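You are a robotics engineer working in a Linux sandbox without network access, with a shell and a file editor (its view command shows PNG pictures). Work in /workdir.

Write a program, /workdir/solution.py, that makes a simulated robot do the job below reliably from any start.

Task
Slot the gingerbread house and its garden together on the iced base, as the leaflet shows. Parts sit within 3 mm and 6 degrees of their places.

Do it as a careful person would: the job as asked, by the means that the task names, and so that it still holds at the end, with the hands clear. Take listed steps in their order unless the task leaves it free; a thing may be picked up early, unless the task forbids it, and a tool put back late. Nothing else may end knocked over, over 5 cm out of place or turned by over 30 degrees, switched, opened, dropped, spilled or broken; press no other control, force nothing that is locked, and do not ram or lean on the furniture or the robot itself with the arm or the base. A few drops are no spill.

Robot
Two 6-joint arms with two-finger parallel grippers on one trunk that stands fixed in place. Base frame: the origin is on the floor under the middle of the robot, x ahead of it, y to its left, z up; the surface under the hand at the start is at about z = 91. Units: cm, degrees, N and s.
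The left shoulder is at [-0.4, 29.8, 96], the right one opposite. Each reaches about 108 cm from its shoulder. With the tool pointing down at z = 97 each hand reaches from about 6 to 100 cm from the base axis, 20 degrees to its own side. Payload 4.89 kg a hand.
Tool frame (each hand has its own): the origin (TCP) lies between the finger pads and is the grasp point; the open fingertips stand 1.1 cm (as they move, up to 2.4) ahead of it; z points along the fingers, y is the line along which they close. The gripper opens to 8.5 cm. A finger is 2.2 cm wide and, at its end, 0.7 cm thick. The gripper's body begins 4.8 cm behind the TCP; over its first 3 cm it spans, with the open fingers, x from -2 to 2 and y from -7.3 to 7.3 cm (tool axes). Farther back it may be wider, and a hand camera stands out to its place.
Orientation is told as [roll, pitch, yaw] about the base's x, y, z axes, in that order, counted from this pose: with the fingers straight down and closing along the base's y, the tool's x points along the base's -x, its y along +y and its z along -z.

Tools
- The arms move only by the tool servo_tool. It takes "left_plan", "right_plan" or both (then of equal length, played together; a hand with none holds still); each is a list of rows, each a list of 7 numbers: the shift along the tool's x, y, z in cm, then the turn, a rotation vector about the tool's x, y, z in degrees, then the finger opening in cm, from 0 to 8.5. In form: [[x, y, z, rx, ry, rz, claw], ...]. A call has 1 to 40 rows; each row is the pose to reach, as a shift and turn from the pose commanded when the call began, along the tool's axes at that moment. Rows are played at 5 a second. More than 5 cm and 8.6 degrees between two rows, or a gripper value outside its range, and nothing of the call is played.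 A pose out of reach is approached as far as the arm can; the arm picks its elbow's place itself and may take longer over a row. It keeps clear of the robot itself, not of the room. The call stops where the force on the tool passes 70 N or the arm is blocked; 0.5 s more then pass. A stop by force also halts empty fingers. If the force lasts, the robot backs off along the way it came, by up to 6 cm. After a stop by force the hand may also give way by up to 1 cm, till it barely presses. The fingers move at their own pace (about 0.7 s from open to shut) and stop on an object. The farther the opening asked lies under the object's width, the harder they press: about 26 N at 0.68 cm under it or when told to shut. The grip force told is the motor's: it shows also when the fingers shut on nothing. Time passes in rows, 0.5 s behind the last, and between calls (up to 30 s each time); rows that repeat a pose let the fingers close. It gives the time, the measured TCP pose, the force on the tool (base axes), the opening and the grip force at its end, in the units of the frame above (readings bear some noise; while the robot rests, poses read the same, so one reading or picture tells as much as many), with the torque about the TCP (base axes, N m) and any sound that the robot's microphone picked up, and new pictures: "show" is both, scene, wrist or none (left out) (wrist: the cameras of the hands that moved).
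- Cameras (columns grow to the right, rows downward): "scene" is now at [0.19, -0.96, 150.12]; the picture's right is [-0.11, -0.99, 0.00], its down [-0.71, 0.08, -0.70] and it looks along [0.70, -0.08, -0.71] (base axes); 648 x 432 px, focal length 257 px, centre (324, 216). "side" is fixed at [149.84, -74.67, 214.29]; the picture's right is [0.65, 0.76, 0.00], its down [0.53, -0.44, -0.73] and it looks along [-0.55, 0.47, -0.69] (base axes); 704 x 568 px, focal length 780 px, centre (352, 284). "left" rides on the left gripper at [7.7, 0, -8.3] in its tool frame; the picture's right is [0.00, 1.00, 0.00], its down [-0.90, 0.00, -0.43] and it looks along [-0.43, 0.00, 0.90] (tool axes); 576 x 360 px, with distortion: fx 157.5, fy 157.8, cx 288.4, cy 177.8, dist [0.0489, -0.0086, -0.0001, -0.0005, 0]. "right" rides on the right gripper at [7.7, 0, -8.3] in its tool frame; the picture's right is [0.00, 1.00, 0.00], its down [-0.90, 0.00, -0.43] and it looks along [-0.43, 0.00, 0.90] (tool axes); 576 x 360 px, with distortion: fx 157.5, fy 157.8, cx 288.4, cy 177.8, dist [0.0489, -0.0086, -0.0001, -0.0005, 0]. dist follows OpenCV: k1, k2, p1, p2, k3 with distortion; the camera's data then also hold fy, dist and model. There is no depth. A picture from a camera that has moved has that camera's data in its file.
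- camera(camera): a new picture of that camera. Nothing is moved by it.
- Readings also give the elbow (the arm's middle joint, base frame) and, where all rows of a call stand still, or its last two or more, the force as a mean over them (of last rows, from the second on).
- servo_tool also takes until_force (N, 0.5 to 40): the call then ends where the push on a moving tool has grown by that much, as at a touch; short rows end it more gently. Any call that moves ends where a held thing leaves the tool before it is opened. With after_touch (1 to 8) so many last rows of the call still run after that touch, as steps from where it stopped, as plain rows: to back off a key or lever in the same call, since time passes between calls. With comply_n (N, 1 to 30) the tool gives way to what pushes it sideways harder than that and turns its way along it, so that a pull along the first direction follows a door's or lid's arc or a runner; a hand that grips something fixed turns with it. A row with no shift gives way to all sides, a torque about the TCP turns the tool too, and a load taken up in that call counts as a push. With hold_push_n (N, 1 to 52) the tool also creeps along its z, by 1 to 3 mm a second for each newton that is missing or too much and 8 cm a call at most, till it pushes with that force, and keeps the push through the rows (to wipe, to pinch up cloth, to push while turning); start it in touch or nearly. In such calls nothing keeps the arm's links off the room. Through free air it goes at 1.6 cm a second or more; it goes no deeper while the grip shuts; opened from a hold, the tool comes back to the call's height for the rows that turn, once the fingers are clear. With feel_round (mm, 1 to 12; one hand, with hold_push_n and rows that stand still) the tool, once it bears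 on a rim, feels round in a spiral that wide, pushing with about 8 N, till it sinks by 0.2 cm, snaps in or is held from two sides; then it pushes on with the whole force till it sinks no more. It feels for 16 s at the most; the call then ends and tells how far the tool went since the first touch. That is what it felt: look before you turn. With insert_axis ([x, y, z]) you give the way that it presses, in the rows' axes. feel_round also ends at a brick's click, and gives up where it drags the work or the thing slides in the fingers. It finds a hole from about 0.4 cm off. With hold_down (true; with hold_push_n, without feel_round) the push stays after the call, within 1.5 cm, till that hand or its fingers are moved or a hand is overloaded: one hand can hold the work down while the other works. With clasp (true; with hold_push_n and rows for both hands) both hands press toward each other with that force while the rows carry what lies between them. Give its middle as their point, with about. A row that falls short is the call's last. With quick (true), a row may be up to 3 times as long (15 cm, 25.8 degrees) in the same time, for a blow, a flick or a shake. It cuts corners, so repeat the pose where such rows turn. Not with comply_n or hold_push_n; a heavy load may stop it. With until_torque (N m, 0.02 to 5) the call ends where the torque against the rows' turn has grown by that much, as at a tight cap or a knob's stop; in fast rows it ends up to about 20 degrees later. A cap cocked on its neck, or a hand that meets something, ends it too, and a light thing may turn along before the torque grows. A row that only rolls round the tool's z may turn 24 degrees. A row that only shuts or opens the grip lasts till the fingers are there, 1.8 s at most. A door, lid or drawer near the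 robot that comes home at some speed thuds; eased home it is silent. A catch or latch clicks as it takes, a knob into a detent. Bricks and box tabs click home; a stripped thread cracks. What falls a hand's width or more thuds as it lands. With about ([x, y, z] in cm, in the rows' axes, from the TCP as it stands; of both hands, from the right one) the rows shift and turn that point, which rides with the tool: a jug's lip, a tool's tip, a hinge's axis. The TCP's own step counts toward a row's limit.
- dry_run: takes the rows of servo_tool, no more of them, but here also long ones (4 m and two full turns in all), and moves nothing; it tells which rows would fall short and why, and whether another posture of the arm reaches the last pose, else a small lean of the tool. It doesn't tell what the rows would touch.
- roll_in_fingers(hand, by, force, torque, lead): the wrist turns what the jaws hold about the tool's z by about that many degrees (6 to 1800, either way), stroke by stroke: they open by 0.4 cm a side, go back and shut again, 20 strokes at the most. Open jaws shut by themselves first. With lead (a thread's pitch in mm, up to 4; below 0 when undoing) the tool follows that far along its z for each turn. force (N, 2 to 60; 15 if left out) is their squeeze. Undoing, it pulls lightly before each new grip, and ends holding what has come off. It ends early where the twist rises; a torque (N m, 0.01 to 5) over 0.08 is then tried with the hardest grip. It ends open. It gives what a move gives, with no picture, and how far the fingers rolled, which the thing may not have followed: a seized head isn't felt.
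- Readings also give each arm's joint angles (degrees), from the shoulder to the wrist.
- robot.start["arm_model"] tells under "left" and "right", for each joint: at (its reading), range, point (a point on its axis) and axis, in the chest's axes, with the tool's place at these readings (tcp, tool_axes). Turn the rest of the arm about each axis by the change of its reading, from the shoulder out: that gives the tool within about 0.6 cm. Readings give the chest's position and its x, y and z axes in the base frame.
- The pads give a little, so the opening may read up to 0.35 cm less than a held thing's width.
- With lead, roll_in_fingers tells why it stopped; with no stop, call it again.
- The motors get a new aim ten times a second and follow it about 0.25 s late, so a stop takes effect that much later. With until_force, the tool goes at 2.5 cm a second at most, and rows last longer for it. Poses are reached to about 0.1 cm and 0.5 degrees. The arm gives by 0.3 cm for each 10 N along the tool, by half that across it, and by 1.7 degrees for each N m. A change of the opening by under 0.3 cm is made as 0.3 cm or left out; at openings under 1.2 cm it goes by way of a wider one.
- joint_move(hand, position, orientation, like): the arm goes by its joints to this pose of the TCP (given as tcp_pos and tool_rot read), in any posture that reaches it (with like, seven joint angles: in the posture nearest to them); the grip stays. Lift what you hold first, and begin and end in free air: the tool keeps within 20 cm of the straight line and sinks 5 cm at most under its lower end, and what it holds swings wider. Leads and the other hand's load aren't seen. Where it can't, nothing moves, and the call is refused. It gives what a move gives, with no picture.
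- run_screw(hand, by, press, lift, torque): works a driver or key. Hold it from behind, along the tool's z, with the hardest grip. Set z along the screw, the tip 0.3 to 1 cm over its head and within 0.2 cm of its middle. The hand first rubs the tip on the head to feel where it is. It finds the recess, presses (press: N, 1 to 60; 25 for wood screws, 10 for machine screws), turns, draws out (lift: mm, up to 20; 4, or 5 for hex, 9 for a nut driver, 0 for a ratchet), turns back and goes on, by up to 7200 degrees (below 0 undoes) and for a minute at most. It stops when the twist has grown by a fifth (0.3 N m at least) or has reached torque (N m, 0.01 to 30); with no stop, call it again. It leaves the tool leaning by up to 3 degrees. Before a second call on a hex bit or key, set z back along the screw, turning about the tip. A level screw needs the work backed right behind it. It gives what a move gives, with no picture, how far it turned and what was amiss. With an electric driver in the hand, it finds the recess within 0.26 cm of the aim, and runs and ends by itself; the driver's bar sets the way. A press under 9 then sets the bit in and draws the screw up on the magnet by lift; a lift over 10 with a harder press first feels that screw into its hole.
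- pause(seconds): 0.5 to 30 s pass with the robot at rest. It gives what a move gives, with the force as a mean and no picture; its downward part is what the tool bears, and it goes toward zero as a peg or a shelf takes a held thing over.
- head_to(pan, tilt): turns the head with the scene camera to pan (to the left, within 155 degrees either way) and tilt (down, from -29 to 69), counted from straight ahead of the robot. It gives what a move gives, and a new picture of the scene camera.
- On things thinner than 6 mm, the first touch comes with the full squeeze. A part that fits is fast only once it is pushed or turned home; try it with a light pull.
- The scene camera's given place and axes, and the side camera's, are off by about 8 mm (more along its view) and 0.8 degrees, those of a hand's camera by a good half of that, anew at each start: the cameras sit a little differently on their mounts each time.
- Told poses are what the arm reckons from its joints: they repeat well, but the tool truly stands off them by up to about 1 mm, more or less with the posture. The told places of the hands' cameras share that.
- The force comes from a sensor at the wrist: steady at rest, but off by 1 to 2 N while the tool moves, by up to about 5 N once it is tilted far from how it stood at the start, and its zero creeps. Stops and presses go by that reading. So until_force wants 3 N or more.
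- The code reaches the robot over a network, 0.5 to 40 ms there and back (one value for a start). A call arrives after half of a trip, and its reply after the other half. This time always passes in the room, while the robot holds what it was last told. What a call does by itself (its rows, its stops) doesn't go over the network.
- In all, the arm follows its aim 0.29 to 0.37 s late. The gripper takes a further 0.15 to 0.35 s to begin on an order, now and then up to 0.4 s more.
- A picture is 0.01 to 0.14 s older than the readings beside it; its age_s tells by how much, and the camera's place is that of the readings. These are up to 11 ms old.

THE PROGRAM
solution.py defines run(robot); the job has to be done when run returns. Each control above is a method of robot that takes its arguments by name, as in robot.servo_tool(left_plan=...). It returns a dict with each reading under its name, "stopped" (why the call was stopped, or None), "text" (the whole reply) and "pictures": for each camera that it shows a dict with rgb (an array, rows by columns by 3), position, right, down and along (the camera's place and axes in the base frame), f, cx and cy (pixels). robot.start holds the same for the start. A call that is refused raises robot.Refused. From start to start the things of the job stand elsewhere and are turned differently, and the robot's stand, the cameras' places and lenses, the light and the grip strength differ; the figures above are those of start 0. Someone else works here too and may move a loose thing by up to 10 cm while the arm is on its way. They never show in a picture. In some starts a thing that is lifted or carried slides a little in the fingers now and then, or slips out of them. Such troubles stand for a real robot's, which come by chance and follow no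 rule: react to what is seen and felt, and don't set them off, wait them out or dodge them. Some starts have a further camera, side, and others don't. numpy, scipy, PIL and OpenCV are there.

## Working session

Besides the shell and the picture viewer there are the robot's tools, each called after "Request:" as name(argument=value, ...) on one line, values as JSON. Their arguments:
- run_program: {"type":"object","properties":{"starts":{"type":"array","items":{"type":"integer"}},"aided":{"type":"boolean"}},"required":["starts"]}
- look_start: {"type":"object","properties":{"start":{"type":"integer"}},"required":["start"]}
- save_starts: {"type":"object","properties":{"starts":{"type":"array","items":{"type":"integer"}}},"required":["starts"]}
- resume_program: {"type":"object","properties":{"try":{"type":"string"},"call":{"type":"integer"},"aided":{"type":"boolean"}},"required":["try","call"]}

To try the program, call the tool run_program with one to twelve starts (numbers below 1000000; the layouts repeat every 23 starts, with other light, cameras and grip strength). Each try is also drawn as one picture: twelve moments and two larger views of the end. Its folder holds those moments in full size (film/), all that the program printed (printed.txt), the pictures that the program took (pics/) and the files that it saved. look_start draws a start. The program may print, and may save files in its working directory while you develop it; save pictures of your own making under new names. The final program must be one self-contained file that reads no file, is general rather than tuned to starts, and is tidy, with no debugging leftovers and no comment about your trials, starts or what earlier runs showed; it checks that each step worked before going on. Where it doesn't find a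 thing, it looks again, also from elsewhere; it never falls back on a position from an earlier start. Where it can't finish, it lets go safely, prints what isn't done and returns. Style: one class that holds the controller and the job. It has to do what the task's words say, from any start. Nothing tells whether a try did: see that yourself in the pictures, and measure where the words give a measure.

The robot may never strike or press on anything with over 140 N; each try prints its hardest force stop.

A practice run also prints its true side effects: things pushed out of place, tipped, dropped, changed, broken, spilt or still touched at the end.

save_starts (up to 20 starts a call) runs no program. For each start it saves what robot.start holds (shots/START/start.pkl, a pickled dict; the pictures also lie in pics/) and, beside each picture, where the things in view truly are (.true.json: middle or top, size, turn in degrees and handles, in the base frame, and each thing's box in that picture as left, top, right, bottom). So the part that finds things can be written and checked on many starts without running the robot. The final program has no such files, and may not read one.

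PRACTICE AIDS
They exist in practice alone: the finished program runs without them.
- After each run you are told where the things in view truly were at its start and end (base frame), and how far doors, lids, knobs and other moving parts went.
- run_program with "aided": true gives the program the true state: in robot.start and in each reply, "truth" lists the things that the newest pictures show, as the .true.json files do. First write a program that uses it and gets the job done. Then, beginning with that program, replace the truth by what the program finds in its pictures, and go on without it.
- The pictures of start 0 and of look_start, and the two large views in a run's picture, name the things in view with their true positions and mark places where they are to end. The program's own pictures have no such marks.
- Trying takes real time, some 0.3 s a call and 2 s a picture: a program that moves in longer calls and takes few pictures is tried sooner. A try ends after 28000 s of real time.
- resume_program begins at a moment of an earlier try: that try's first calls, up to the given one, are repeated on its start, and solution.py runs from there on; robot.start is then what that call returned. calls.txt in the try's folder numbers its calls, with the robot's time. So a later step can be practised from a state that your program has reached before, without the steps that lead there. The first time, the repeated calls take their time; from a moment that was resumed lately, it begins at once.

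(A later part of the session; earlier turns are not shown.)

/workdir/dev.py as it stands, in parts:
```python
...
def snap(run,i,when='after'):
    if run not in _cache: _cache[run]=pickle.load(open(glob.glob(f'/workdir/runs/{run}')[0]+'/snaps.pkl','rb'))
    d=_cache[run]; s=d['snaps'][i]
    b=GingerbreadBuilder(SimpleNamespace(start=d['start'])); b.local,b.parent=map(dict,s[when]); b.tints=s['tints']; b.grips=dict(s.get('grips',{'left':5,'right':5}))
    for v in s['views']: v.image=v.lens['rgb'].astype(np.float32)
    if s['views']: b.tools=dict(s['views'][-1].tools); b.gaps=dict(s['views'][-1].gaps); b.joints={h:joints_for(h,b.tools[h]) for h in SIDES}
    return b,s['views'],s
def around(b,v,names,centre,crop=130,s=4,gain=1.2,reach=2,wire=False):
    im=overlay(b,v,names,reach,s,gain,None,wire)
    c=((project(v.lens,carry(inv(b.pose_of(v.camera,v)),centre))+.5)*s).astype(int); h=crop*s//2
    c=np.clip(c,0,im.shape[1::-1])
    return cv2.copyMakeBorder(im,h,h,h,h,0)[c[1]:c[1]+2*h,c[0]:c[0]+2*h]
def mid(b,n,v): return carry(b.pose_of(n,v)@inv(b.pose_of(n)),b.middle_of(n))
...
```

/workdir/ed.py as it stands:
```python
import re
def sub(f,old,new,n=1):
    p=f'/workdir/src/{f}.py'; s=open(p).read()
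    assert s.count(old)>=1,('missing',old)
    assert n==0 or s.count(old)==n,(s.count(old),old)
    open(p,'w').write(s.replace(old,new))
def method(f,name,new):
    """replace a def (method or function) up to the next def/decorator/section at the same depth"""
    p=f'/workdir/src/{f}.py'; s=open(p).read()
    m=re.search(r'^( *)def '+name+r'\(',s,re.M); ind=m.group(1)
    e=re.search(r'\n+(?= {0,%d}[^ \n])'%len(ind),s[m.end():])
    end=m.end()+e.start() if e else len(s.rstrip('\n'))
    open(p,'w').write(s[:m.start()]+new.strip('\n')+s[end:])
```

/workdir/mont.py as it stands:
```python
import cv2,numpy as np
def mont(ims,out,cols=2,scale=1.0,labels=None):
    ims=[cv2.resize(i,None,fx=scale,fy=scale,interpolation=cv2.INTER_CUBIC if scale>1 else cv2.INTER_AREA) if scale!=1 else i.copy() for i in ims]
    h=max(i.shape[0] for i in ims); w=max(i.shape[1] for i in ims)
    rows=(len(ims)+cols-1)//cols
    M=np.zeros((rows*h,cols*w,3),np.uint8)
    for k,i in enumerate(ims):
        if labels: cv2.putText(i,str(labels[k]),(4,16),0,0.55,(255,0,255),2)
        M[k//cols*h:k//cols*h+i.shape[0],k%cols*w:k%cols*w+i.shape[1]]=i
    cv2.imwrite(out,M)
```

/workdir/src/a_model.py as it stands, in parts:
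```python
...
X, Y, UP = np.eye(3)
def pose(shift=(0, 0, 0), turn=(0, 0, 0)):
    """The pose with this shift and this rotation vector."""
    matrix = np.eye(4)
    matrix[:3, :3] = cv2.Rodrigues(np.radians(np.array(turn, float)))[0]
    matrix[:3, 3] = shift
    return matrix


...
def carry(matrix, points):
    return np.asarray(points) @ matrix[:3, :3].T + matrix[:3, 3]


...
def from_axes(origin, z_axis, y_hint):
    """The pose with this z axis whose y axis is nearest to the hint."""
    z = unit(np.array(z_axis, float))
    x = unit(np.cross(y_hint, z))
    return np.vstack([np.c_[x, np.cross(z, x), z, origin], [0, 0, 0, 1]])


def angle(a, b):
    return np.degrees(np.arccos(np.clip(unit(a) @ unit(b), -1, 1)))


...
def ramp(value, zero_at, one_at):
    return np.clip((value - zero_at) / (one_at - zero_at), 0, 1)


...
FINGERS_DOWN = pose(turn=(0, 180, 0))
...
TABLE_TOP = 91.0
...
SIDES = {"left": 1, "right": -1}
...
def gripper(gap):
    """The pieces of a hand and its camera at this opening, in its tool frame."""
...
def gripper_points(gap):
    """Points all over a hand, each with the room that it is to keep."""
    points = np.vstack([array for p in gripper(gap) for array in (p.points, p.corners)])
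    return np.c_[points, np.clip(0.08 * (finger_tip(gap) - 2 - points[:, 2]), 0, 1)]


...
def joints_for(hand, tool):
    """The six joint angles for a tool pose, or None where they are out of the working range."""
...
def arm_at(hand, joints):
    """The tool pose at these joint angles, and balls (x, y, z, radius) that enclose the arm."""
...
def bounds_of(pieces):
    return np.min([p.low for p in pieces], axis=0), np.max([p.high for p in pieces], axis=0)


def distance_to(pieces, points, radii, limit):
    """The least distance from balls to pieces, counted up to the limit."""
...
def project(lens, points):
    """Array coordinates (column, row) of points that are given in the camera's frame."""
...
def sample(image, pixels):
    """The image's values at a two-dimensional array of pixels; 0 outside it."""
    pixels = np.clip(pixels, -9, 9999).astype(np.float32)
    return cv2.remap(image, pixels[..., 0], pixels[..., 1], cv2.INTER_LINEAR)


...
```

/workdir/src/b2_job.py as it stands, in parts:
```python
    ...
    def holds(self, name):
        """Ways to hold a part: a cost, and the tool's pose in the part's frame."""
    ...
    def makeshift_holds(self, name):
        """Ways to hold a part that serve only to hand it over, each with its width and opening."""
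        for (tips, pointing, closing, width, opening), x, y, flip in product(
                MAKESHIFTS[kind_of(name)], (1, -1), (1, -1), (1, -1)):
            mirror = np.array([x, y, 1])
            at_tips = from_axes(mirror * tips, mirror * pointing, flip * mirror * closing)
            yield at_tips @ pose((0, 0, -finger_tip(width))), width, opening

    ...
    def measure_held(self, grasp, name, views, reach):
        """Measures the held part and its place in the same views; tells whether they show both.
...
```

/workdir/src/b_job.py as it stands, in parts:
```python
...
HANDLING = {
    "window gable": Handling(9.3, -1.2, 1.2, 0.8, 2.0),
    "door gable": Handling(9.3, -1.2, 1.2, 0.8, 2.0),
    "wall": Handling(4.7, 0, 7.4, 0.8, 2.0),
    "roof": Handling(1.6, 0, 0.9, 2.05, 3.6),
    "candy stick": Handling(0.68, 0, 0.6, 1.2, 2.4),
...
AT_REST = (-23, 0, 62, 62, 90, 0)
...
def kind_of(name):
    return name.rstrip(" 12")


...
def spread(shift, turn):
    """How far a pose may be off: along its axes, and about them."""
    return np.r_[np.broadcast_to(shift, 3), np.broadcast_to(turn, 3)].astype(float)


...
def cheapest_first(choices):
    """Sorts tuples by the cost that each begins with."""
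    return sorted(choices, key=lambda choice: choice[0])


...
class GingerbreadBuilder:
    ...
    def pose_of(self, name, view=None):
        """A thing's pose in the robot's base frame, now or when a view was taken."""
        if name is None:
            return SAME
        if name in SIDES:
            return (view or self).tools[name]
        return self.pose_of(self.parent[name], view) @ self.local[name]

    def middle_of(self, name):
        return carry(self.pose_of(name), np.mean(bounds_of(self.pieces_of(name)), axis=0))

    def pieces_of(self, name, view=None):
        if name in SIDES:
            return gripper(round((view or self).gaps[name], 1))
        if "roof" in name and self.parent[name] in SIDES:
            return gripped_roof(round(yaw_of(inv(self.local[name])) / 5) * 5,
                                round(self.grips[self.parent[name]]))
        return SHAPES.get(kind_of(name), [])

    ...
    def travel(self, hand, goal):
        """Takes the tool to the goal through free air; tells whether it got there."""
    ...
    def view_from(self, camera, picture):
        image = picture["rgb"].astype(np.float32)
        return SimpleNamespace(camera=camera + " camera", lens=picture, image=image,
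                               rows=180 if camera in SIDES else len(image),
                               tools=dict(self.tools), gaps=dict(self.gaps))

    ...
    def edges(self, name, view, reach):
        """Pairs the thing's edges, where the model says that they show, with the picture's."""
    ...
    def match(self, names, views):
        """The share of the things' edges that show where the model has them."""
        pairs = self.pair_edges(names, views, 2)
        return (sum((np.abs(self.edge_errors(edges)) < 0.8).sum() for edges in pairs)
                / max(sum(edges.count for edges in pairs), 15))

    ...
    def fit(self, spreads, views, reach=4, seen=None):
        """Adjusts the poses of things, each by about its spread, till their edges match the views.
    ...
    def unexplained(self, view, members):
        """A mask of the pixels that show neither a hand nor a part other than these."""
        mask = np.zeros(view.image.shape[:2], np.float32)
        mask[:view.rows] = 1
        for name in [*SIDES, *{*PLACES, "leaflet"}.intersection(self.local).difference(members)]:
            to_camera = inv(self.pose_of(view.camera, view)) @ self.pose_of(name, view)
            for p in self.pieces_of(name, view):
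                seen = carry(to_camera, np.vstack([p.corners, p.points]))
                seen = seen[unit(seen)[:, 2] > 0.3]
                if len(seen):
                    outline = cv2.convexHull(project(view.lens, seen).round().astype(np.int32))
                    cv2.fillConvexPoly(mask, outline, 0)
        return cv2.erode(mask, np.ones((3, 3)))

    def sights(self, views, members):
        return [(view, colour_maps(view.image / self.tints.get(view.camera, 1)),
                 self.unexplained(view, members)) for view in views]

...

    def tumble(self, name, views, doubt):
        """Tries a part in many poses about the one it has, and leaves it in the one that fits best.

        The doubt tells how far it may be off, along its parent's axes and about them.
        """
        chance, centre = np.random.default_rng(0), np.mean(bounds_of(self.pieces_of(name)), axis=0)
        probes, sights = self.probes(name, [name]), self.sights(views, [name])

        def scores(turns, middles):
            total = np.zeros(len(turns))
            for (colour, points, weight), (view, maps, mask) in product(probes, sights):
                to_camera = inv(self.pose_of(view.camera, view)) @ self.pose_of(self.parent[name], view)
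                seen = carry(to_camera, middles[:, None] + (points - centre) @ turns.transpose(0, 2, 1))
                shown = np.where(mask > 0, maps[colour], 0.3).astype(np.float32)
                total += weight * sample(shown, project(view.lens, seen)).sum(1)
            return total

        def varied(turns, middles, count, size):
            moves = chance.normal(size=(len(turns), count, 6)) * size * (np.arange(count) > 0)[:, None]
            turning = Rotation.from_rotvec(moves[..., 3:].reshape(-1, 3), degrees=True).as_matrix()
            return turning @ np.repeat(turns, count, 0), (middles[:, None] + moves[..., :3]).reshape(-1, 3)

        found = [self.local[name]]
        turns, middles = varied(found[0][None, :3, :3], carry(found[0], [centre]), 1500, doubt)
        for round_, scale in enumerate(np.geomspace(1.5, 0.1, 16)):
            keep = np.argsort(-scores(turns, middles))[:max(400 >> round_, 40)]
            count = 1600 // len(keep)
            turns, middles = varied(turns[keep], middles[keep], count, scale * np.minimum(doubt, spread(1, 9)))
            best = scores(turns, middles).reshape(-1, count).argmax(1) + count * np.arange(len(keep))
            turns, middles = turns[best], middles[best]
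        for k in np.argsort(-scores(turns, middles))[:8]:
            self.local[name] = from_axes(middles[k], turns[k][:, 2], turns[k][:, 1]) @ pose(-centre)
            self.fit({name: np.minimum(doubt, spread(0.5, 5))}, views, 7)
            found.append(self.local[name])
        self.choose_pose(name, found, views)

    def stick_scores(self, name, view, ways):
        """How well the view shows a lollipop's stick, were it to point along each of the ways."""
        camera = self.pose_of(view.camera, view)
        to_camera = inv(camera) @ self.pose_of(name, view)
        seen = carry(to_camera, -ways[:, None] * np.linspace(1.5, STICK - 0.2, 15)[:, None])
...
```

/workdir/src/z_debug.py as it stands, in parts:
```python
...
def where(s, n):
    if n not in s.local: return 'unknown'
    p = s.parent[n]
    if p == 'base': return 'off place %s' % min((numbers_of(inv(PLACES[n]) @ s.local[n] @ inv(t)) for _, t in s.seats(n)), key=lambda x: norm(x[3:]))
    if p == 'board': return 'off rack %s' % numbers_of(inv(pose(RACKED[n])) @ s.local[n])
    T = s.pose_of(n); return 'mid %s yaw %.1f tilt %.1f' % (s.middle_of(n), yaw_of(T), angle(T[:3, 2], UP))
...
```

```bash
cd /workdir; cat > lgs <<'E'
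#!/bin/bash
./lg "$@" | grep -v "align\|set_fingers\|travel.*FAILED\|measure_held.*True\|way_in\| tumble\|find_stick" | sed 's/lower tree half/LT/; s/pointed tree half/PT/; s/recognise/rec/; s/ joints \[[^]]*\]//' | cut -c1-110
E
chmod +x lgs; ./lgs 031_start12 80 | head -120
```

```text
82 rec#22 yellow lollipop True mid [76.16 3.76 93.07] yaw 22.3 tilt 81.6 [1.0, 0.78, 0.98] 
89 rec#23 window gable True off rack [-0.01 0.04 -0.03 -0.01 -0.08 -0.03] [0.9, 0.62, 0.57] 
95 take window gable left True gap 0.76 grip 5.7 lean 0 F [0.22 -0.2 -0.13] 
99 DROP window gable [69.39 42.1 110.03]
99 place window gable False lean 0 
99 lower window gable height 19.03 F [0.05 0.23 -0.66] grip 0.1 
101 let_go window gable mid [69.39 42.1 94.6 ] yaw -81.8 tilt 0.1 
101 set_down window gable mid [69.39 42.1 94.6 ] yaw -81.8 tilt 0.1 
107 rec#25 window gable False mid [71. 40.43 94.74] yaw 63.6 tilt 92.9 [0.24, 0.07, 0.0] 
133 rec#28 window gable True mid [62.72 49.91 91.45] yaw -81.1 tilt 90.5 [0.0, 0.0, 0.53] 
139 rec#30 window gable False mid [63.38 49.95 94.09] yaw -74.1 tilt 94.0 [0.0, 0.2, 0.21] 
165 rec#33 window gable False mid [67.49 48.67 95.91] yaw 178.7 tilt 95.9 [0.09, 0.26, 0.09] 
191 rec#36 window gable False mid [67.46 47.06 92.18] yaw -55.9 tilt 132.5 [0.49, 0.25, 0.08] 
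191 assemble window gable ==== False (29s)
197 rec#37 door gable True off rack [-0.12 -0.01 -0.01 0. 0.08 0.08] [0.39, 0.39, 0.29] 
204 take door gable left True gap 0.76 grip 6.0 lean 0 F [0.18 0.71 -0.74] 
208 DROP door gable [61.02 20.52 108.16]
208 place door gable False lean 0 
208 lower door gable height 17.16 F [0.37 0.3 -0.84] grip 0.0 
210 let_go door gable mid [61.02 20.52 94.6 ] yaw -78.0 tilt 0.1 
210 set_down door gable mid [61.02 20.52 94.6 ] yaw -78.0 tilt 0.1 
216 rec#39 door gable False mid [70.1 26.33 93.18] yaw -111.3 tilt 87.8 [0.11, 0.0, 0.22] 
242 rec#42 door gable True mid [67.83 22.17 94.96] yaw 102.3 tilt 89.0 [0.59, 0.58, 0.54] 
251 take door gable right MAKESHIFT True gap 2.49 grip 4.5 lean 1 F [0.3 0.93 0.29] 
264 take door gable left True gap 0.81 grip 3.6 lean 45 F [-0.19 0.44 -2.08] 
266 hand_over door gable right -> left 
280 lower door gable height 0.04 F [0.5 0.1 -0.7] grip 3.5 
284 let_go door gable base off place [-0.04 0.05 0.04 -0.02 0.1 0.21] 
284 place door gable True lean 1 
291 rec#48 door gable True off place [-0.04 0.02 0.03 -0.18 0.13 0.29] [0.8, 0.76, 0.84] 
291 assemble door gable ==== True (23s)
298 rec#49 LT 1 True off rack [-0.01 0.01 -0.02 0.01 -0.12 0.01] [0.48, 0.84, 0.93] 
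304 take LT 1 right True gap 0.76 grip 20.6 lean 0 F [0.42 1.1 -0.1 ] 
317 lower LT 1 height -0.02 F [0.61 0.87 0.52] grip 20.7 
321 let_go LT 1 base off place [-0.01 -0.05 -0.02 -0.5 -0.32 -0.12] 
321 place LT 1 True lean 1 (4s)
328 rec#55 LT 1 True off place [0.03 -0.04 -0.04 -0.5 -0.27 -0.03] [0.84, 0.78, 0.76] 
328 assemble LT 1 ==== True (8s)
335 rec#56 LT 2 True off rack [-0.06 0.03 -0.03 -0.11 -0.19 0.14] [0.37, 0.76, 0.89] 
340 take LT 2 right True gap 0.81 grip 5.4 lean 0 F [0.62 0.63 -0.03] 
344 DROP LT 2 [60.72 1.92 105.35]
344 place LT 2 False lean 4 
344 lower LT 2 height 14.35 F [0.22 0.65 0.08] grip 0.0 
346 let_go LT 2 mid [60.72 1.92 94.6 ] yaw -79.0 tilt 4.1 
346 set_down LT 2 mid [60.72 1.92 94.6 ] yaw -79.0 tilt 4.1 
354 rec#58 LT 2 True mid [60.2 5.07 98.53] yaw 102.2 tilt 41.5 [0.85, 0.81, 0.85] 
360 rec#60 LT 2 False mid [58.12 1.76 93.17] yaw 94.3 tilt 133.6 [0.68, 0.09, 0.3] 
388 rec#63 LT 2 True mid [63.08 3.46 91.92] yaw -63.4 tilt 142.5 [0.68, 0.22, 0.0] 
390 reach_for LT 2 NO GRASP 
396 rec#65 LT 2 False mid [64.96 8.18 91.86] yaw -172.1 tilt 17.5 [0.12, 0.0, 0.0] 
422 rec#68 LT 2 False mid [50.4 -1.4 91.5] yaw 102.0 tilt 90.0 [0.0, 0.0, 0.0] 
449 rec#71 LT 2 True mid [63.31 3.1 92.59] yaw -68.2 tilt 139.1 [0.7, 0.28, 0.0] 
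451 reach_for LT 2 NO GRASP 
457 rec#73 LT 2 False mid [56.51 -4.1 91.5 ] yaw 132.0 tilt 90.0 [0.0, 0.0, 0.0] 
483 rec#76 LT 2 False mid [65.86 15.52 92.82] yaw -63.1 tilt 96.4 [0.0, 0.53, 0.0] 
510 rec#79 LT 2 False mid [62.44 4.22 93.09] yaw -62.2 tilt 141.8 [0.55, 0.19, 0.18] 
537 rec#82 LT 2 False mid [56.69 -4.52 89.97] yaw 180.0 tilt 119.9 [0.0, 0.0, 0.33] 
564 rec#85 LT 2 False mid [55.4 0.41 90.39] yaw -105.6 tilt 160.3 [0.0, 0.47, 0.0] 
564 assemble LT 2 ==== False (57s)
571 rec#86 PT 1 True off rack [-0.12 0. -0.02 0.03 -0.01 -0.01] [0.8, 0.92, 0.91] 
577 take PT 1 right True gap 0.81 grip 5.6 lean 0 F [0.51 1.46 -0.08] 
581 DROP PT 1 [71.23 -1.67 114.22]
581 place PT 1 False lean 6 
581 lower PT 1 height 23.22 F [0.4 1.17 -0.38] grip 0.1 
583 let_go PT 1 mid [71.23 -1.67 94.6 ] yaw -26.4 tilt 5.6 
583 set_down PT 1 mid [71.23 -1.67 94.6 ] yaw -26.4 tilt 5.6 
589 rec#88 PT 1 False mid [64.8 1.81 95.74] yaw 149.5 tilt 32.7 [0.3, 0.56, 0.03] 
616 rec#91 PT 1 False mid [66.99 9.09 90.82] yaw -18.1 tilt 131.5 [0.0, 0.0, 0.27] 
642 rec#94 PT 1 False mid [64.86 3.42 92.32] yaw 109.3 tilt 40.2 [0.0, 0.4, 0.27] 
669 rec#97 PT 1 False mid [65.73 3.69 89.88] yaw -127.5 tilt 140.3 [0.0, 0.2, 0.07] 
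695 rec#100 PT 1 True mid [57.5 10.55 94.65] yaw -53.0 tilt 15.8 [0.84, 0.0, 0.0] 
695 assemble PT 1 ==== False (34s)
703 rec#101 fence 1 True off rack [-0.11 0. 0. -0.02 -0.03 -0.03] [0.83, 0.64, 0.47] 
709 take fence 1 left True gap 0.76 grip 5.0 lean 0 F [-0.77 0.52 -1.38] 
713 DROP fence 1 [50.68 17.18 102.1 ]
713 place fence 1 False lean 0 
713 lower fence 1 height 11.10 F [-0.88 0.76 -1.73] grip 0.1 
715 let_go fence 1 mid [50.68 17.18 94.6 ] yaw -84.6 tilt 0.2 
715 set_down fence 1 mid [50.68 17.18 94.6 ] yaw -84.6 tilt 0.2 
721 rec#103 fence 1 False mid [57.48 19.98 91.5 ] yaw -162.0 tilt 90.0 [0.0, 0.0, 0.0] 
748 rec#106 fence 1 False mid [69.28 36.98 96.72] yaw 102.5 tilt 32.2 [0.15, 0.21, 0.42] 
774 rec#109 fence 1 False mid [59.23 30.4 91.32] yaw -77.4 tilt 55.3 [0.29, 0.0, 0.17] 
800 rec#112 fence 1 True mid [64.15 49.67 91.31] yaw 104.8 tilt 56.8 [0.0, 0.33, 0.2] 
808 rec#114 fence 1 True mid [47.14 52.23 91.08] yaw -57.5 tilt 45.3 [0.0, 0.57, 0.0] 
808 assemble fence 1 ==== False (30s)
815 rec#115 fence 2 False off rack [0.14 0. -0.03 0.01 0.05 -0.04] [0.09, 0.0, 0.06] 
825 locate_board True [61.25 42.69 92.19 -0.01 0.01 -78.51] 
831 rec#117 fence 2 True off rack [0.01 0. -0.02 0.03 0.06 0.1 ] [0.81, 0.83, 0.97] 
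836 take fence 2 right True gap 0.76 grip 3.8 lean 0 F [0.61 1.11 0.1 ] 
840 DROP fence 2 [57.19 4.1 99.28]
849 rec_base#119 False mid [59.13 13.28 93.4 ] yaw -81.4 tilt 0.2 [0.0, 0.07, 0.01] 
849 measure_held#120 fence 2 False slip [-0. 0. -0. 0. -0. 0.] [0.04, 0.1, 0.41] 
854 rec_base#122 False mid [59.13 13.28 93.4 ] yaw -81.4 tilt 0.2 [0.0, 0.08, 0.02] 
854 measure_held#123 fence 2 False slip [-0. 0. -0. 0. -0. 0.] [0.04, 0.07, 0.41] 
863 rec_base#125 False mid [59.13 13.28 93.4 ] yaw -81.4 tilt 0.2 [0.0, 0.0, 0.02] 
863 measure_held#126 fence 2 False slip [-0. 0. -0. 0. -0. 0.] [0.07, 0.05, 0.33] 
874 lower fence 2 height 0.79 F [0.3 1.7 0. ] grip 5.7 
881 lower fence 2 height 1.28 F [0.4 1. -0.2] grip 6.2 
891 lower fence 2 height 0.75 F [-0.1 2.1 0.4] grip 5.9 
897 lower fence 2 height 1.07 F [0. 0.6 0.6] grip 5.7 
910 lower fence 2 height 0.60 F [0.7 1.3 0.4] grip 6.2 
926 lower fence 2 height 0.63 F [0.1 0.5 0.6] grip 6.7 
934 lower fence 2 height 0.23 F [-0.3 1.7 0.5] grip 6.1 
938 let_go fence 2 base off place [0.24 0.07 0.24 0.39 0.06 0.13] 
938 place fence 2 True lean 6 (53s)
945 rec#147 fence 2 True off place [0.01 0.05 0.05 -0.44 -0.03 0.24] [0.93, 0.75, 0.7] 
945 assemble fence 2 ==== True (62s)
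```

```bash
cd /workdir; ./lgs 031_start16 80 | grep -v "place.*False lean\|lower .* height [12][0-9]\|set_down\|off place\|off rack" | head -100
```

```text
104 rec#21 yellow lollipop False mid [30.81 -15.79 90. ] yaw 0.0 tilt 0.0 [0.0, 0.0, 0.0] 
130 rec#24 yellow lollipop False mid [30.81 -16.19 90. ] yaw 0.0 tilt 0.0 [0.0, 0.0, 0.0] 
155 rec#27 yellow lollipop False mid [39.61 -3.79 93.5 ] yaw 0.0 tilt 0.0 [0.0, 0.0, 0.0] 
180 rec#30 yellow lollipop False mid [44.41 -2.99 90. ] yaw 0.0 tilt 0.0 [0.12, 0.07, 0.02] 
194 take window gable left True gap 0.76 grip 5.0 lean 0 F [-0.21 -0.04 0.08] 
198 DROP window gable [73.39 24.67 110.57]
200 let_go window gable mid [73.39 24.67 94.6 ] yaw -101.7 tilt 0.2 
206 rec#33 window gable True mid [79.02 22.04 93.91] yaw -108.5 tilt 92.8 [0.53, 0.57, 0.59] 
212 rec#35 window gable True mid [79.06 22.04 93.9 ] yaw -108.5 tilt 93.6 [0.52, 0.63, 0.43] 
218 take window gable left MAKESHIFT True gap 2.43 grip 4.8 lean 10 F [-0.07 -0.11 0.81] 
232 take window gable right True gap 0.80 grip 6.7 lean 27 F [-0.13 -0.74 0.6 ] 
234 hand_over window gable left -> right 
249 lower window gable height 0.04 F [0.24 0.18 -0.55] grip 6.7 
253 place window gable True lean 11 
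261 assemble window gable ==== True (21s)
272 take door gable left True gap 0.76 grip 7.7 lean 0 F [-0.14 0.45 0.59] 
276 DROP door gable [57.05 15.39 109.76]
278 let_go door gable mid [57.05 15.39 94.6 ] yaw -14.5 tilt 2.1 
284 rec#44 door gable True mid [59.4 18.31 94.97] yaw -171.5 tilt 90.2 [0.02, 0.67, 0.74] (4s)
290 STOP stopped in row 6 (left hand): the held thing left the tool; the commanded pose is now the measured on
290 take door gable left MAKESHIFT True gap 2.43 grip 4.2 lean 0 F [-0.31 0.46 0.39] 
305 take door gable right True gap 0.76 grip 9.1 lean 25 F [-0.14 0.93 0.38] 
307 hand_over door gable left -> right 
320 lower door gable height 0.04 F [-0.32 0.89 -0.35] grip 9.3 
324 place door gable True lean 9 (4s)
331 assemble door gable ==== True (18s)
342 take wall 1 left True gap 0.76 grip 7.0 lean 1 F [-0.58 0.83 0.58] 
346 DROP wall 1 [56.1 26.1 108.97]
348 let_go wall 1 mid [56.1 26.1 94.6] yaw 169.1 tilt 0.4 
354 rec#53 wall 1 True mid [56.98 28.61 93.79] yaw 173.9 tilt 87.4 [0.59, 0.31, 0.5] 
355 reach_for wall 1 NO GRASP 
361 rec#55 wall 1 True mid [56.94 28.68 93.77] yaw 173.8 tilt 87.9 [0.72, 0.67, 0.55] 
362 reach_for wall 1 NO GRASP 
368 rec#57 wall 1 True mid [56.96 28.67 93.78] yaw 173.9 tilt 87.8 [0.69, 0.6, 0.54] 
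369 reach_for wall 1 NO GRASP 
375 rec#59 wall 1 True mid [56.97 28.69 93.76] yaw 173.9 tilt 88.0 [0.73, 0.62, 0.5] 
375 assemble wall 1 ==== False (17s)
386 take wall 2 left True gap 0.61 grip 27.3 lean 0 F [-0.26 0.38 0.55] 
390 DROP wall 2 [62.95 27.25 103.04]
392 let_go wall 2 mid [62.95 27.25 94.6 ] yaw -169.0 tilt 0.2 
398 rec#62 wall 2 True mid [63.49 23.01 95.35] yaw 12.9 tilt 100.7 [0.71, 0.65, 0.58] 
404 rec#64 wall 2 True mid [63.48 22.94 95.32] yaw -167.1 tilt 79.7 [0.44, 0.64, 0.47] 
414 take wall 2 right MAKESHIFT True gap 5.85 grip 5.9 lean 10 F [-0.75 -0.88 2.16] 
415 hand_over wall 2 right -> right 
420 lower wall 2 height -0.03 F [-0.53 0.45 0.74] grip 4.8 
422 let_go wall 2 mid [36.32 -6.1 91.37] yaw -60.1 tilt 90.0 
428 rec#66 wall 2 True mid [37.9 -8.98 91.2 ] yaw 119.5 tilt 90.5 [0.4, 0.45, 0.34] 
438 take wall 2 right MAKESHIFT True gap 5.81 grip 5.2 lean 0 F [-0.49 0.39 2.15] 
439 hand_over wall 2 right -> right 
443 lower wall 2 height -0.08 F [-0.68 0.13 0.15] grip 4.9 
445 let_go wall 2 mid [37.88 -36.35 91.31] yaw -89.9 tilt 90.2 
451 rec#68 wall 2 True mid [37.89 -42.21 91.2 ] yaw 89.8 tilt 89.9 [0.52, 0.49, 0.49] 
457 rec#70 wall 2 False mid [38.52 -45.13 88.22] yaw -146.6 tilt 78.1 [0.17, 0.18, 0.27] 
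482 rec#73 wall 2 True mid [35.83 -41.68 88.08] yaw -92.5 tilt 158.2 [0.5, 0.65, 0.13] 
489 rec#75 wall 2 False mid [37.25 -45.46 89.55] yaw -10.2 tilt 138.0 [0.32, 0.03, 0.03] 
514 rec#78 wall 2 True mid [37.9 -43.41 91.25] yaw 89.8 tilt 91.1 [0.4, 0.34, 0.46] 
523 take wall 2 right MAKESHIFT True gap 5.81 grip 5.5 lean 1 F [-0.72 0.46 2.75] 
524 hand_over wall 2 right -> right 
528 lower wall 2 height -0.08 F [-0.29 0.01 1.19] grip 5.0 
530 let_go wall 2 mid [36.4 -6.04 91.32] yaw -60.4 tilt 90.0 
536 rec#80 wall 2 True mid [38.14 -9.16 91.23] yaw 120.0 tilt 90.2 [0.9, 0.84, 0.86] 
536 assemble wall 2 ==== False (48s)
549 take LT 1 right True gap 0.80 grip 5.7 lean 10 F [-0.39 0.22 0.24] 
553 DROP LT 1 [65.71 15.97 102.29]
555 let_go LT 1 mid [65.71 15.97 94.6 ] yaw -10.0 tilt 1.5 
562 rec#83 LT 1 False mid [60.31 14.03 93.89] yaw -51.8 tilt 52.4 [0.0, 0.21, 0.0] 
588 rec#86 LT 1 False mid [55.95 11.09 93.44] yaw 165.1 tilt 53.4 [0.06, 0.0, 0.0] 
614 rec#89 LT 1 False mid [77.12 18.49 91.4 ] yaw -101.6 tilt 89.9 [0.0, 0.53, 0.0] 
640 rec#92 LT 1 True mid [64.91 11.41 94.93] yaw -11.3 tilt 89.5 [0.0, 0.76, 0.86] 
646 rec#94 LT 1 True mid [64.9 11.43 94.93] yaw -11.4 tilt 89.3 [0.9, 0.71, 0.76] 
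652 STOP stopped in row 6 (left hand): the held thing left the tool; the commanded pose is now the measured on
660 take LT 1 left MAKESHIFT True gap 4.90 grip 5.9 lean 1 F [-0.72 0.44 0.18] 
669 reach_for LT 1 NO GRASP 
676 reach_for LT 1 NO GRASP 
683 reach_for LT 1 NO GRASP 
683 hand_over LT 1 left -> left (5s)
688 lower LT 1 height -0.17 F [-0.4 0.34 0.16] grip 5.5 
690 let_go LT 1 mid [74.66 56.61 91.4 ] yaw -119.3 tilt 89.5 
697 rec#96 LT 1 True mid [74.6 56.65 91.29] yaw -119.0 tilt 88.7 [0.54, 0.73, 0.65] 
710 take LT 1 left MAKESHIFT True gap 4.90 grip 6.3 lean 2 F [-0.41 0.38 0.46] 
720 reach_for LT 1 NO GRASP 
727 reach_for LT 1 NO GRASP 
734 reach_for LT 1 NO GRASP 
734 hand_over LT 1 left -> left (6s)
740 lower LT 1 height -0.05 F [-0.36 0.25 0.76] grip 6.4 
742 let_go LT 1 mid [74.61 56.91 91.4 ] yaw -90.6 tilt 89.6 
748 rec#98 LT 1 True mid [74.53 57. 91.33] yaw -89.2 tilt 88.5 [0.53, 0.81, 0.55] 
749 reach_for LT 1 NO GRASP 
755 rec#100 LT 1 True mid [74.51 57.02 91.35] yaw 91.0 tilt 88.5 [0.48, 0.84, 0.53] 
755 assemble LT 1 ==== False (59s)
767 take LT 2 right True gap 0.80 grip 10.0 lean 0 F [-0.99 -0.25 0.36] 
771 DROP LT 2 [70.7 -7.31 104.94]
773 let_go LT 2 mid [70.7 -7.31 94.6 ] yaw -42.6 tilt 0.3 
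779 rec#103 LT 2 False mid [79.1 -11.31 92.5 ] yaw 138.0 tilt 90.0 [0.0, 0.0, 0.0] 
805 rec#106 LT 2 False mid [73.67 -1.43 89.07] yaw 151.3 tilt 159.4 [0.11, 0.37, 0.55] 
831 rec#109 LT 2 True mid [69.96 0.04 93.36] yaw -117.9 tilt 80.3 [0.57, 0.42, 0.43] 
836 take LT 2 left MAKESHIFT True gap 5.17 grip 3.8 lean 10 F [-0.07 0.59 0.95] 
846 reach_for LT 2 NO GRASP 
853 reach_for LT 2 NO GRASP 
860 reach_for LT 2 NO GRASP 
```

```bash
cd /workdir; ./lg 031_start16 60 182 | cut -c1-120; grep "scan#" runs/031_start16/log.txt | sed -n 5,18p | cut -c1-110; python3 - <<'E'
from dev import *
ims=[];lab=[]
for i in (30,):
    b,V,S=snap('031_start16',i)
    for v in V:
        ims.append(around(b,v,[],np.array([45.2,-2,92.4]),110,4)); lab.append(str(i))
    for v,maps,mask in b.sights(V,['yellow lollipop']):
        v.image=np.dstack([maps['yellow']*255,mask*90,mask*0]).astype(np.float32)
        ims.append(around(b,v,[],np.array([45.2,-2,92.4]),110,4,gain=1)); lab.append('')
mont(ims,'pics/a.png',3,1,lab)
E
```

```text
60 recognise#11 roof 2 True mid [42.79 38.58 92.96] yaw 164.0 tilt 6.1 [0.79, 0.64, 0.71] 
69 find_stick#14 red lollipop 2.24 [0.77 0.72 0.76] mid [75.7 -6.08 93.15] yaw -38.2 tilt 84.4 
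69 recognise#15 red lollipop True mid [75.7 -6.08 93.15] yaw -38.2 tilt 84.4 [1.0, 1.0, 0.92] 
78 recognise#18 yellow lollipop False mid [30.01 -15.39 90. ] yaw 0.0 tilt 0.0 [0.0, 0.0, 0.0] 
104 recognise#21 yellow lollipop False mid [30.81 -15.79 90. ] yaw 0.0 tilt 0.0 [0.0, 0.0, 0.0] 
130 recognise#24 yellow lollipop False mid [30.81 -16.19 90. ] yaw 0.0 tilt 0.0 [0.0, 0.0, 0.0] 
155 recognise#27 yellow lollipop False mid [39.61 -3.79 93.5 ] yaw 0.0 tilt 0.0 [0.0, 0.0, 0.0] 
180 recognise#30 yellow lollipop False mid [44.41 -2.99 90. ] yaw 0.0 tilt 0.0 [0.12, 0.07, 0.02] 
 45  146.2  scan#6 roof 1 0.78 mid [ 48.  -19.4  92.4] yaw 130.0 tilt 0.0 
 52  170.7   scan#7 roof 1 0.56 mid [ 48.  -21.   93.4] yaw 123.0 tilt 0.0 
 54  176.9  scan#9 roof 2 0.74 mid [42.4 38.2 92.9] yaw 170.0 tilt 0.0 
 60  197.7   scan#10 roof 2 0.82 mid [42.8 38.6 92.9] yaw 165.0 tilt 0.0 
 63  208.8  scan#12 red lollipop 0.50 mid [74.81 -3.79 91.  ] yaw 0.0 tilt 0.0 
 69  226.2   scan#13 red lollipop 0.40 mid [77.21 -4.99 90.  ] yaw 0.0 tilt 0.0 
 71  235.6  scan#16 yellow lollipop 0.57 mid [42.81 -2.59 90.  ] yaw 0.0 tilt 0.0 
 78  258.3   scan#17 yellow lollipop 0.00 mid [ 30.01 -15.39  90.  ] yaw 0.0 tilt 0.0 
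 97  314.1  scan#19 yellow lollipop 0.49 mid [43.61 -2.99 90.5 ] yaw 0.0 tilt 0.0 
104  336.9   scan#20 yellow lollipop 0.00 mid [ 30.81 -15.79  90.  ] yaw 0.0 tilt 0.0 
123  392.2  scan#22 yellow lollipop 0.52 mid [43.61 -3.39 90.  ] yaw 0.0 tilt 0.0 
130  415.8   scan#23 yellow lollipop 0.00 mid [ 30.81 -16.19  90.  ] yaw 0.0 tilt 0.0 
149  471.0  scan#25 yellow lollipop 0.51 mid [43.61 -3.39 90.  ] yaw 0.0 tilt 0.0 
155  491.6   scan#26 yellow lollipop 0.05 mid [39.61 -3.79 93.5 ] yaw 0.0 tilt 0.0 
```

View /workdir/pics/a.png

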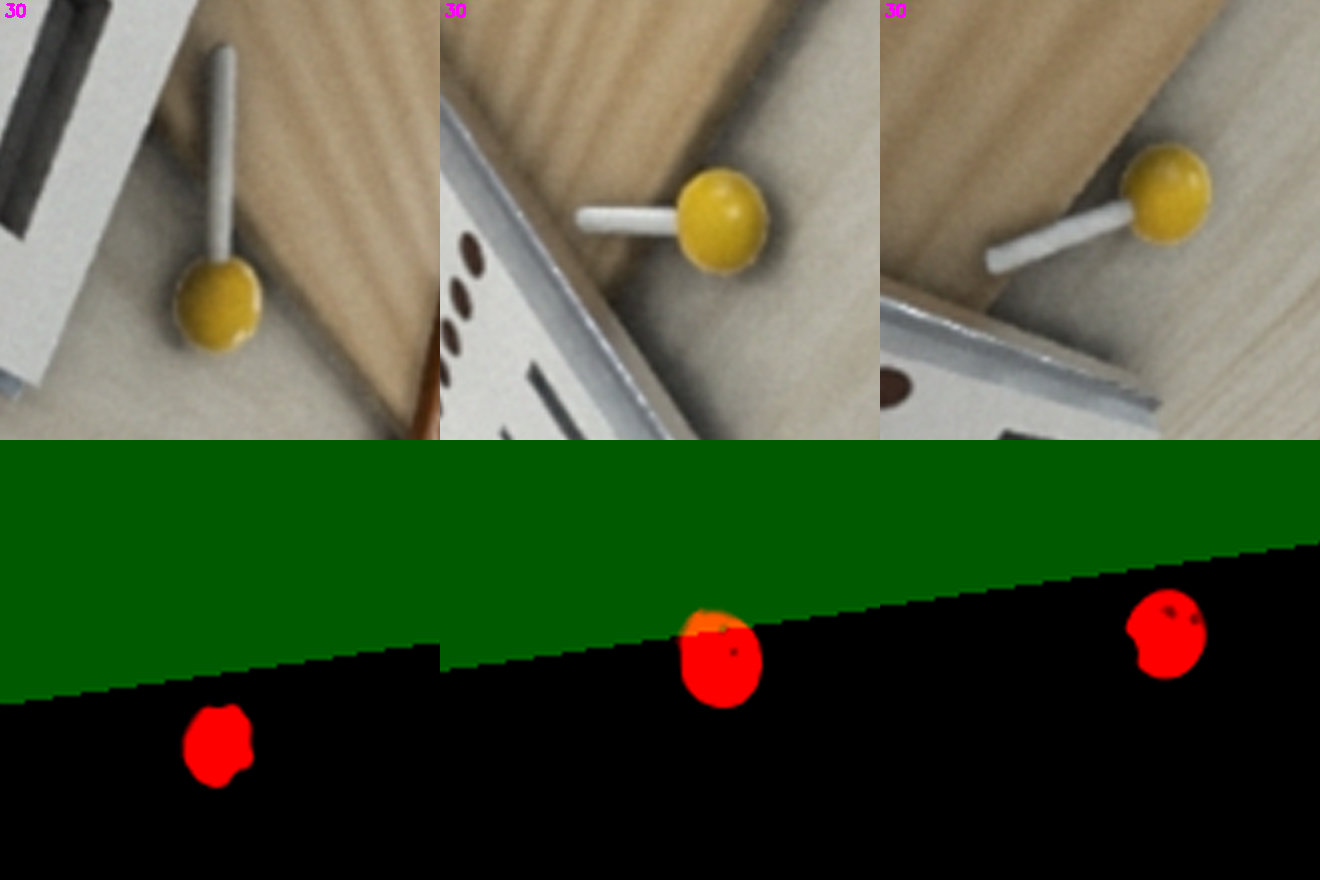

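```bash
cd /workdir; cat > e7.py <<'E'
from ed import *
sub('b_job','''image=image,
                               rows=180 if camera in SIDES else len(image),
''','''image=image,
''')
sub('b_job','''        mask = np.zeros(view.image.shape[:2], np.float32)
        mask[:view.rows] = 1
''','''        mask = np.ones(view.image.shape[:2], np.float32)
''')
sub('b_job','''                if len(seen):
''','''                if len(seen) and norm(carry(to_camera, p.centre)) > 3:
''')
E
python3 e7.py; ./mk; python3 - <<'E'
from dev import *
ims=[];lab=[]
for run,i in (('031_start16',30),('031_start16',1),('031_start12',58),('031_start12',103)):
    b,V,S=snap(run,i)
    v,maps,mask=b.sights(V[:1],S['args'])[0]
    im=v.image[:,:,::-1]*1.3; im[...,0]+=(1-mask)*90; ims.append(im.clip(0,255).astype(np.uint8)[:360,:576]); lab.append(str(i))
b,V,S=snap('031_start16',3); v,maps,mask=b.sights(V[:1],[])[0]; print(v.camera,v.gaps)
im=v.image[:,:,::-1]*1.3; im[...,0]+=(1-mask)*90; ims[1]=im.clip(0,255).astype(np.uint8)[:360,:576]
mont(ims,'pics/a.png',2,1,lab)
E
```

```text
left camera {'left': 8.51, 'right': 8.51}
```

View /workdir/pics/a.png

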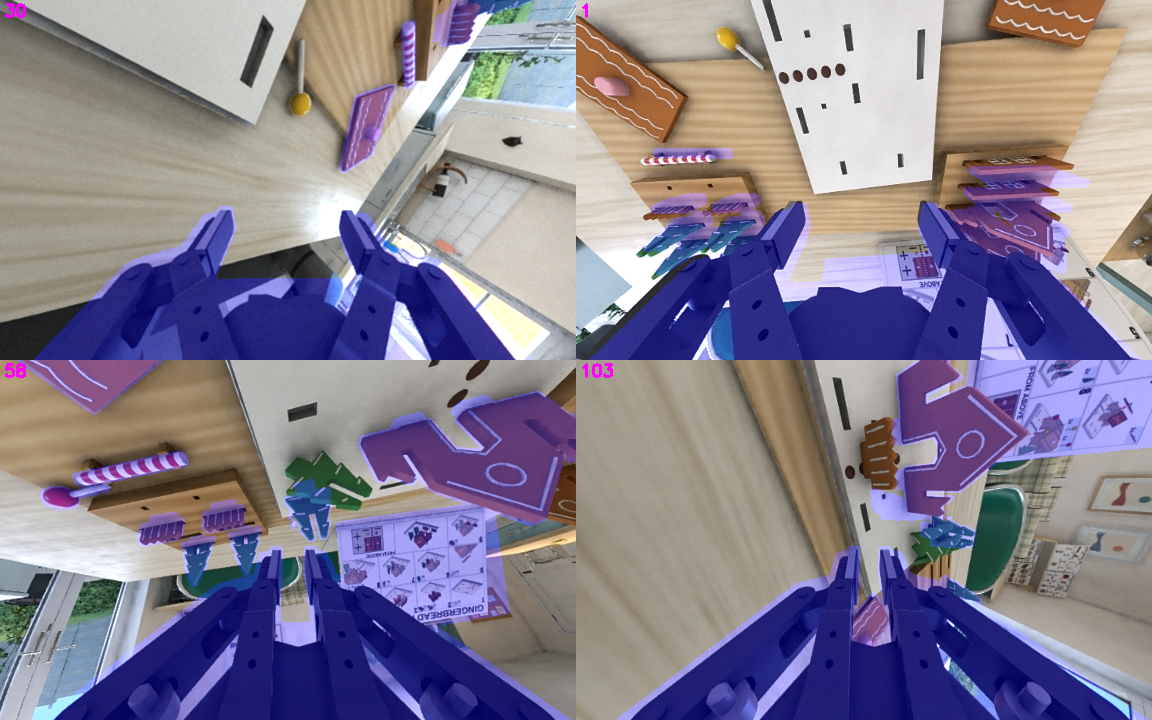

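```bash
cd /workdir; cat >> dev.py <<'E'
def rest(b):
    for h in SIDES: b.joints[h]=np.array(AT_REST,float); b.tools[h]=arm_at(h,AT_REST)[0]; b.gaps[h]=b.openings[h]=2
E
cat > t35.py <<'E'
from dev import *
b,V,S=snap('031_start16',55); n='wall 1'; rest(b)
for hold,w,op in b.makeshift_holds(n):
  T=b.pose_of(n)@hold
  if T[2,2]<0:
    P=gripper_points(op); pts=carry(T,P[:,:3])
    print(T[:3,3],[joints_for(h,T) is not None for h in SIDES],{k:round(d,2) for k in b.local if k!=n and b.pieces_of(k) and (d:=distance_to(b.pieces_of(k),carry(inv(b.pose_of(k)),pts),P[:,3],1))<.3})
im=[around(b,V[0],[n],mid(b,n,V[0]),200,2,wire=True)]
for n,i in (('wall 2',66),('lower tree half 1',94)):
    b,V,S=snap('031_start16',i); rest(b); im.append(around(b,V[0],[n],mid(b,n,V[0]),200,2,wire=True))
    how=HANDLING[kind_of(n)]; usual=pose((0,0,how.pinch))@FINGERS_DOWN; hold,w,op=next(b.makeshift_holds(n))
    P=gripper_points(op); print(n,distance_to(gripper(2.0),carry(inv(usual)@hold,P[:,:3]),P[:,3],5))
    P=gripper_points(2.0); print([round(distance_to(gripper(w),carry(inv(hold)@h,P[:,:3]),P[:,3],5),1) for c,h in b.holds(n) if c<1.3])
mont(im,'pics/a.png',3,1,['']*3)
E
python3 t35.py
```

```text
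[53.3  29.01 94.78] [True, True] {'window gable': np.float64(-1.14), 'base': np.float64(-0.57)}
[53.3  29.01 94.78] [False, True] {'window gable': np.float64(-1.14), 'base': np.float64(-0.57)}
[59.94 28.29 96.05] [True, True] {'base': np.float64(-0.31)}
[59.94 28.29 96.05] [False, True] {'base': np.float64(-0.31)}
wall 2 0.09533100503955891
[np.float64(0.9), np.float64(0.3), np.float64(-0.3), np.float64(-0.3), np.float64(0.3), np.float64(0.9), np.float64(0.9), np.float64(0.3), np.float64(-0.3), np.float64(-0.3), np.float64(0.3), np.float64(0.9), np.float64(0.3), np.float64(-0.3), np.float64(-0.4), np.float64(-0.4), np.float64(-0.3), np.float64(0.3), np.float64(-0.2), np.float64(-0.2), np.float64(0.9), np.float64(0.7), np.float64(0.1), np.float64(0.1), np.float64(0.7), np.float64(0.9), np.float64(0.8), np.float64(0.8), np.float64(-0.3), np.float64(-0.3), np.float64(1.0), np.float64(1.0)]
lower tree half 1 2.005999987257043
[np.float64(1.3), np.float64(1.5), np.float64(1.3), np.float64(1.3), np.float64(1.5), np.float64(1.3), np.float64(1.3), np.float64(1.5), np.float64(1.3), np.float64(1.3), np.float64(1.5), np.float64(1.3)]
```

View /workdir/pics/a.png

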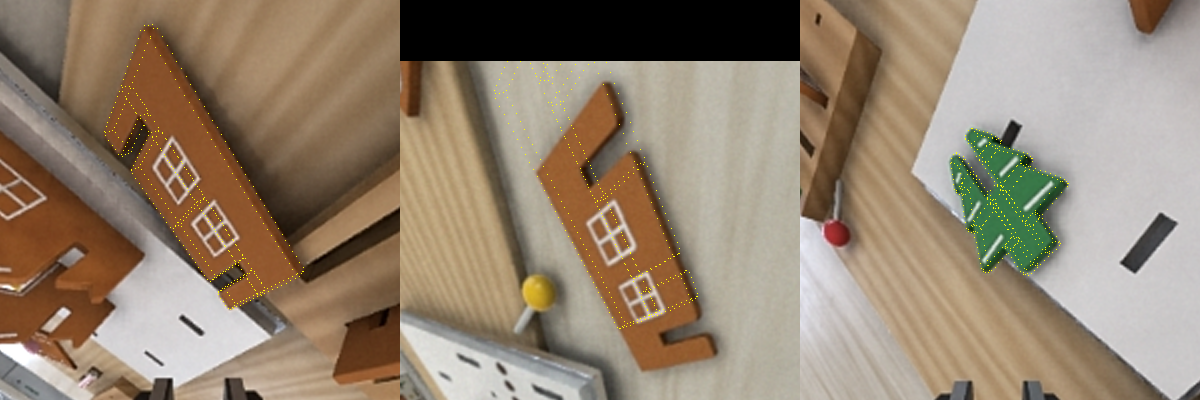

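```bash
cd /workdir; cat > e8.py <<'E'
from ed import *
method('b_job','tumble','''
    def tumble(self, name, views, doubt):
        """Tries a part in many poses about the one it has, and leaves it in the one that fits best.

        The doubt tells how far it may be off, along its parent's axes and about them. Gives how well
        the part's colour fits there.
        """
        chance, centre = np.random.default_rng(0), np.mean(bounds_of(self.pieces_of(name)), axis=0)
        probes, sights = self.probes(name, [name]), self.sights(views, [name])
        parent = self.pose_of(self.parent[name])

        def scores(turns, middles):
            total = np.zeros(len(turns))
            for colour, points, weight in probes:
                points = middles[:, None] + (points - centre) @ turns.transpose(0, 2, 1)
                total -= (weight > 0) * ramp((points @ parent[2, :3]).min(1) + parent[2, 3], TABLE_TOP, 0) * 20
                for view, maps, mask in sights:
                    to_camera = inv(self.pose_of(view.camera, view)) @ self.pose_of(self.parent[name], view)
                    pixels = project(view.lens, carry(to_camera, points))
                    shown = np.where(mask > 0, maps[colour], 0.3).astype(np.float32)
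                    total += weight * sample(shown, pixels).sum(1) / len(views)
            return total

        def varied(turns, middles, count, size):
            moves = chance.normal(size=(len(turns), count, 6)) * size * (np.arange(count) > 0)[:, None]
            turning = Rotation.from_rotvec(moves[..., 3:].reshape(-1, 3), degrees=True).as_matrix()
            return turning @ np.repeat(turns, count, 0), (middles[:, None] + moves[..., :3]).reshape(-1, 3)

        turns, middles = self.local[name][None, :3, :3], carry(self.local[name], [centre])
        starts, (turns, middles) = [self.local[name]], varied(turns, middles, 12000, doubt)
        for round_, scale in enumerate(np.geomspace(2, 0.1, 24)):
            keep = np.argsort(-scores(turns, middles))[:max(int(600 * 0.8 ** round_), 40)]
            count = 2400 // len(keep)
            turns, middles = varied(turns[keep], middles[keep], count, scale * np.minimum(doubt, spread(1, 12)))
            best = scores(turns, middles).reshape(-1, count).argmax(1) + count * np.arange(len(keep))
            turns, middles = turns[best], middles[best]
        for k in np.argsort(-scores(turns, middles)):
            start = from_axes(middles[k], turns[k][:, 2], turns[k][:, 1]) @ pose(-centre)
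            if all(norm((start - earlier) * (4, 4, 4, 1)) > 0.8 for earlier in starts):
                starts.append(start)
        found = []
        for self.local[name] in starts[:8]:
            self.fit({name: np.minimum(doubt, spread(0.5, 5))}, views, 7)
            score = scores(self.local[name][None, :3, :3], carry(self.local[name], [centre]))[0]
            found.append((-score - self.match([name], views), score, self.local[name]))
        _, score, self.local[name] = cheapest_first(found)[0]
        return score
''')
E
python3 e8.py; cat > t36.py <<'E'
from dev import *
ims=[];lab=[]
run=sys.argv[1]
for i in map(int,sys.argv[2:]):
    b,V,S=snap(run,i,'before'); n=S['args'][-1]; t=time.time()
    sc=b.tumble(n,V,spread((6,6,3),120))
    print(i,n,'%.2f'%sc,b.middle_of(n),'tilt %.0f'%angle(b.pose_of(n)[:3,2],UP),np.array([b.match([n],[v]) for v in V]),'%.0fs'%(time.time()-t),flush=True)
    v=max(V,key=lambda v:(lambda e:e.count if e else 0)(b.edges(n,v,2)))
    ims.append(around(b,v,[n],mid(b,n,v),150,2,wire=True)); lab.append(f'{i}')
mont(ims,'pics/a.png',5,1,lab)
E
python3 t36.py 031_start12 25 28 39 42 58 60 65 88 103 106
```

```text
25 window gable 0.67 [69.55 42.32 99.15] tilt 5 [0.91 0.62 0.53] 3s
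28 window gable 0.59 [69.53 42.32 99.17] tilt 4 [0.8  0.87 0.6 ] 3s
39 door gable 0.34 [67.79 22.16 94.88] tilt 89 [0.02 0.03 0.71] 3s
42 door gable 0.82 [67.82 22.17 94.96] tilt 89 [0.58 0.59 0.54] 1s
58 lower tree half 2 0.68 [60.2   5.07 98.53] tilt 41 [0.83 0.84 0.84] 2s
60 lower tree half 2 0.65 [60.21  5.05 98.47] tilt 41 [0.88 0.83 0.86] 2s
65 lower tree half 2 0.70 [60.2   5.03 98.44] tilt 41 [0.47 0.77 0.69] 2s
88 pointed tree half 1 0.52 [64.61  1.07 96.66] tilt 106 [0.7  0.66 0.53] 2s
103 fence 1 0.80 [50.67 17.25 96.83] tilt 0 [0.95 0.89 0.87] 2s
106 fence 1 0.68 [69.57 36.69 96.96] tilt 101 [0.14 0.25 0.41] 2s
```

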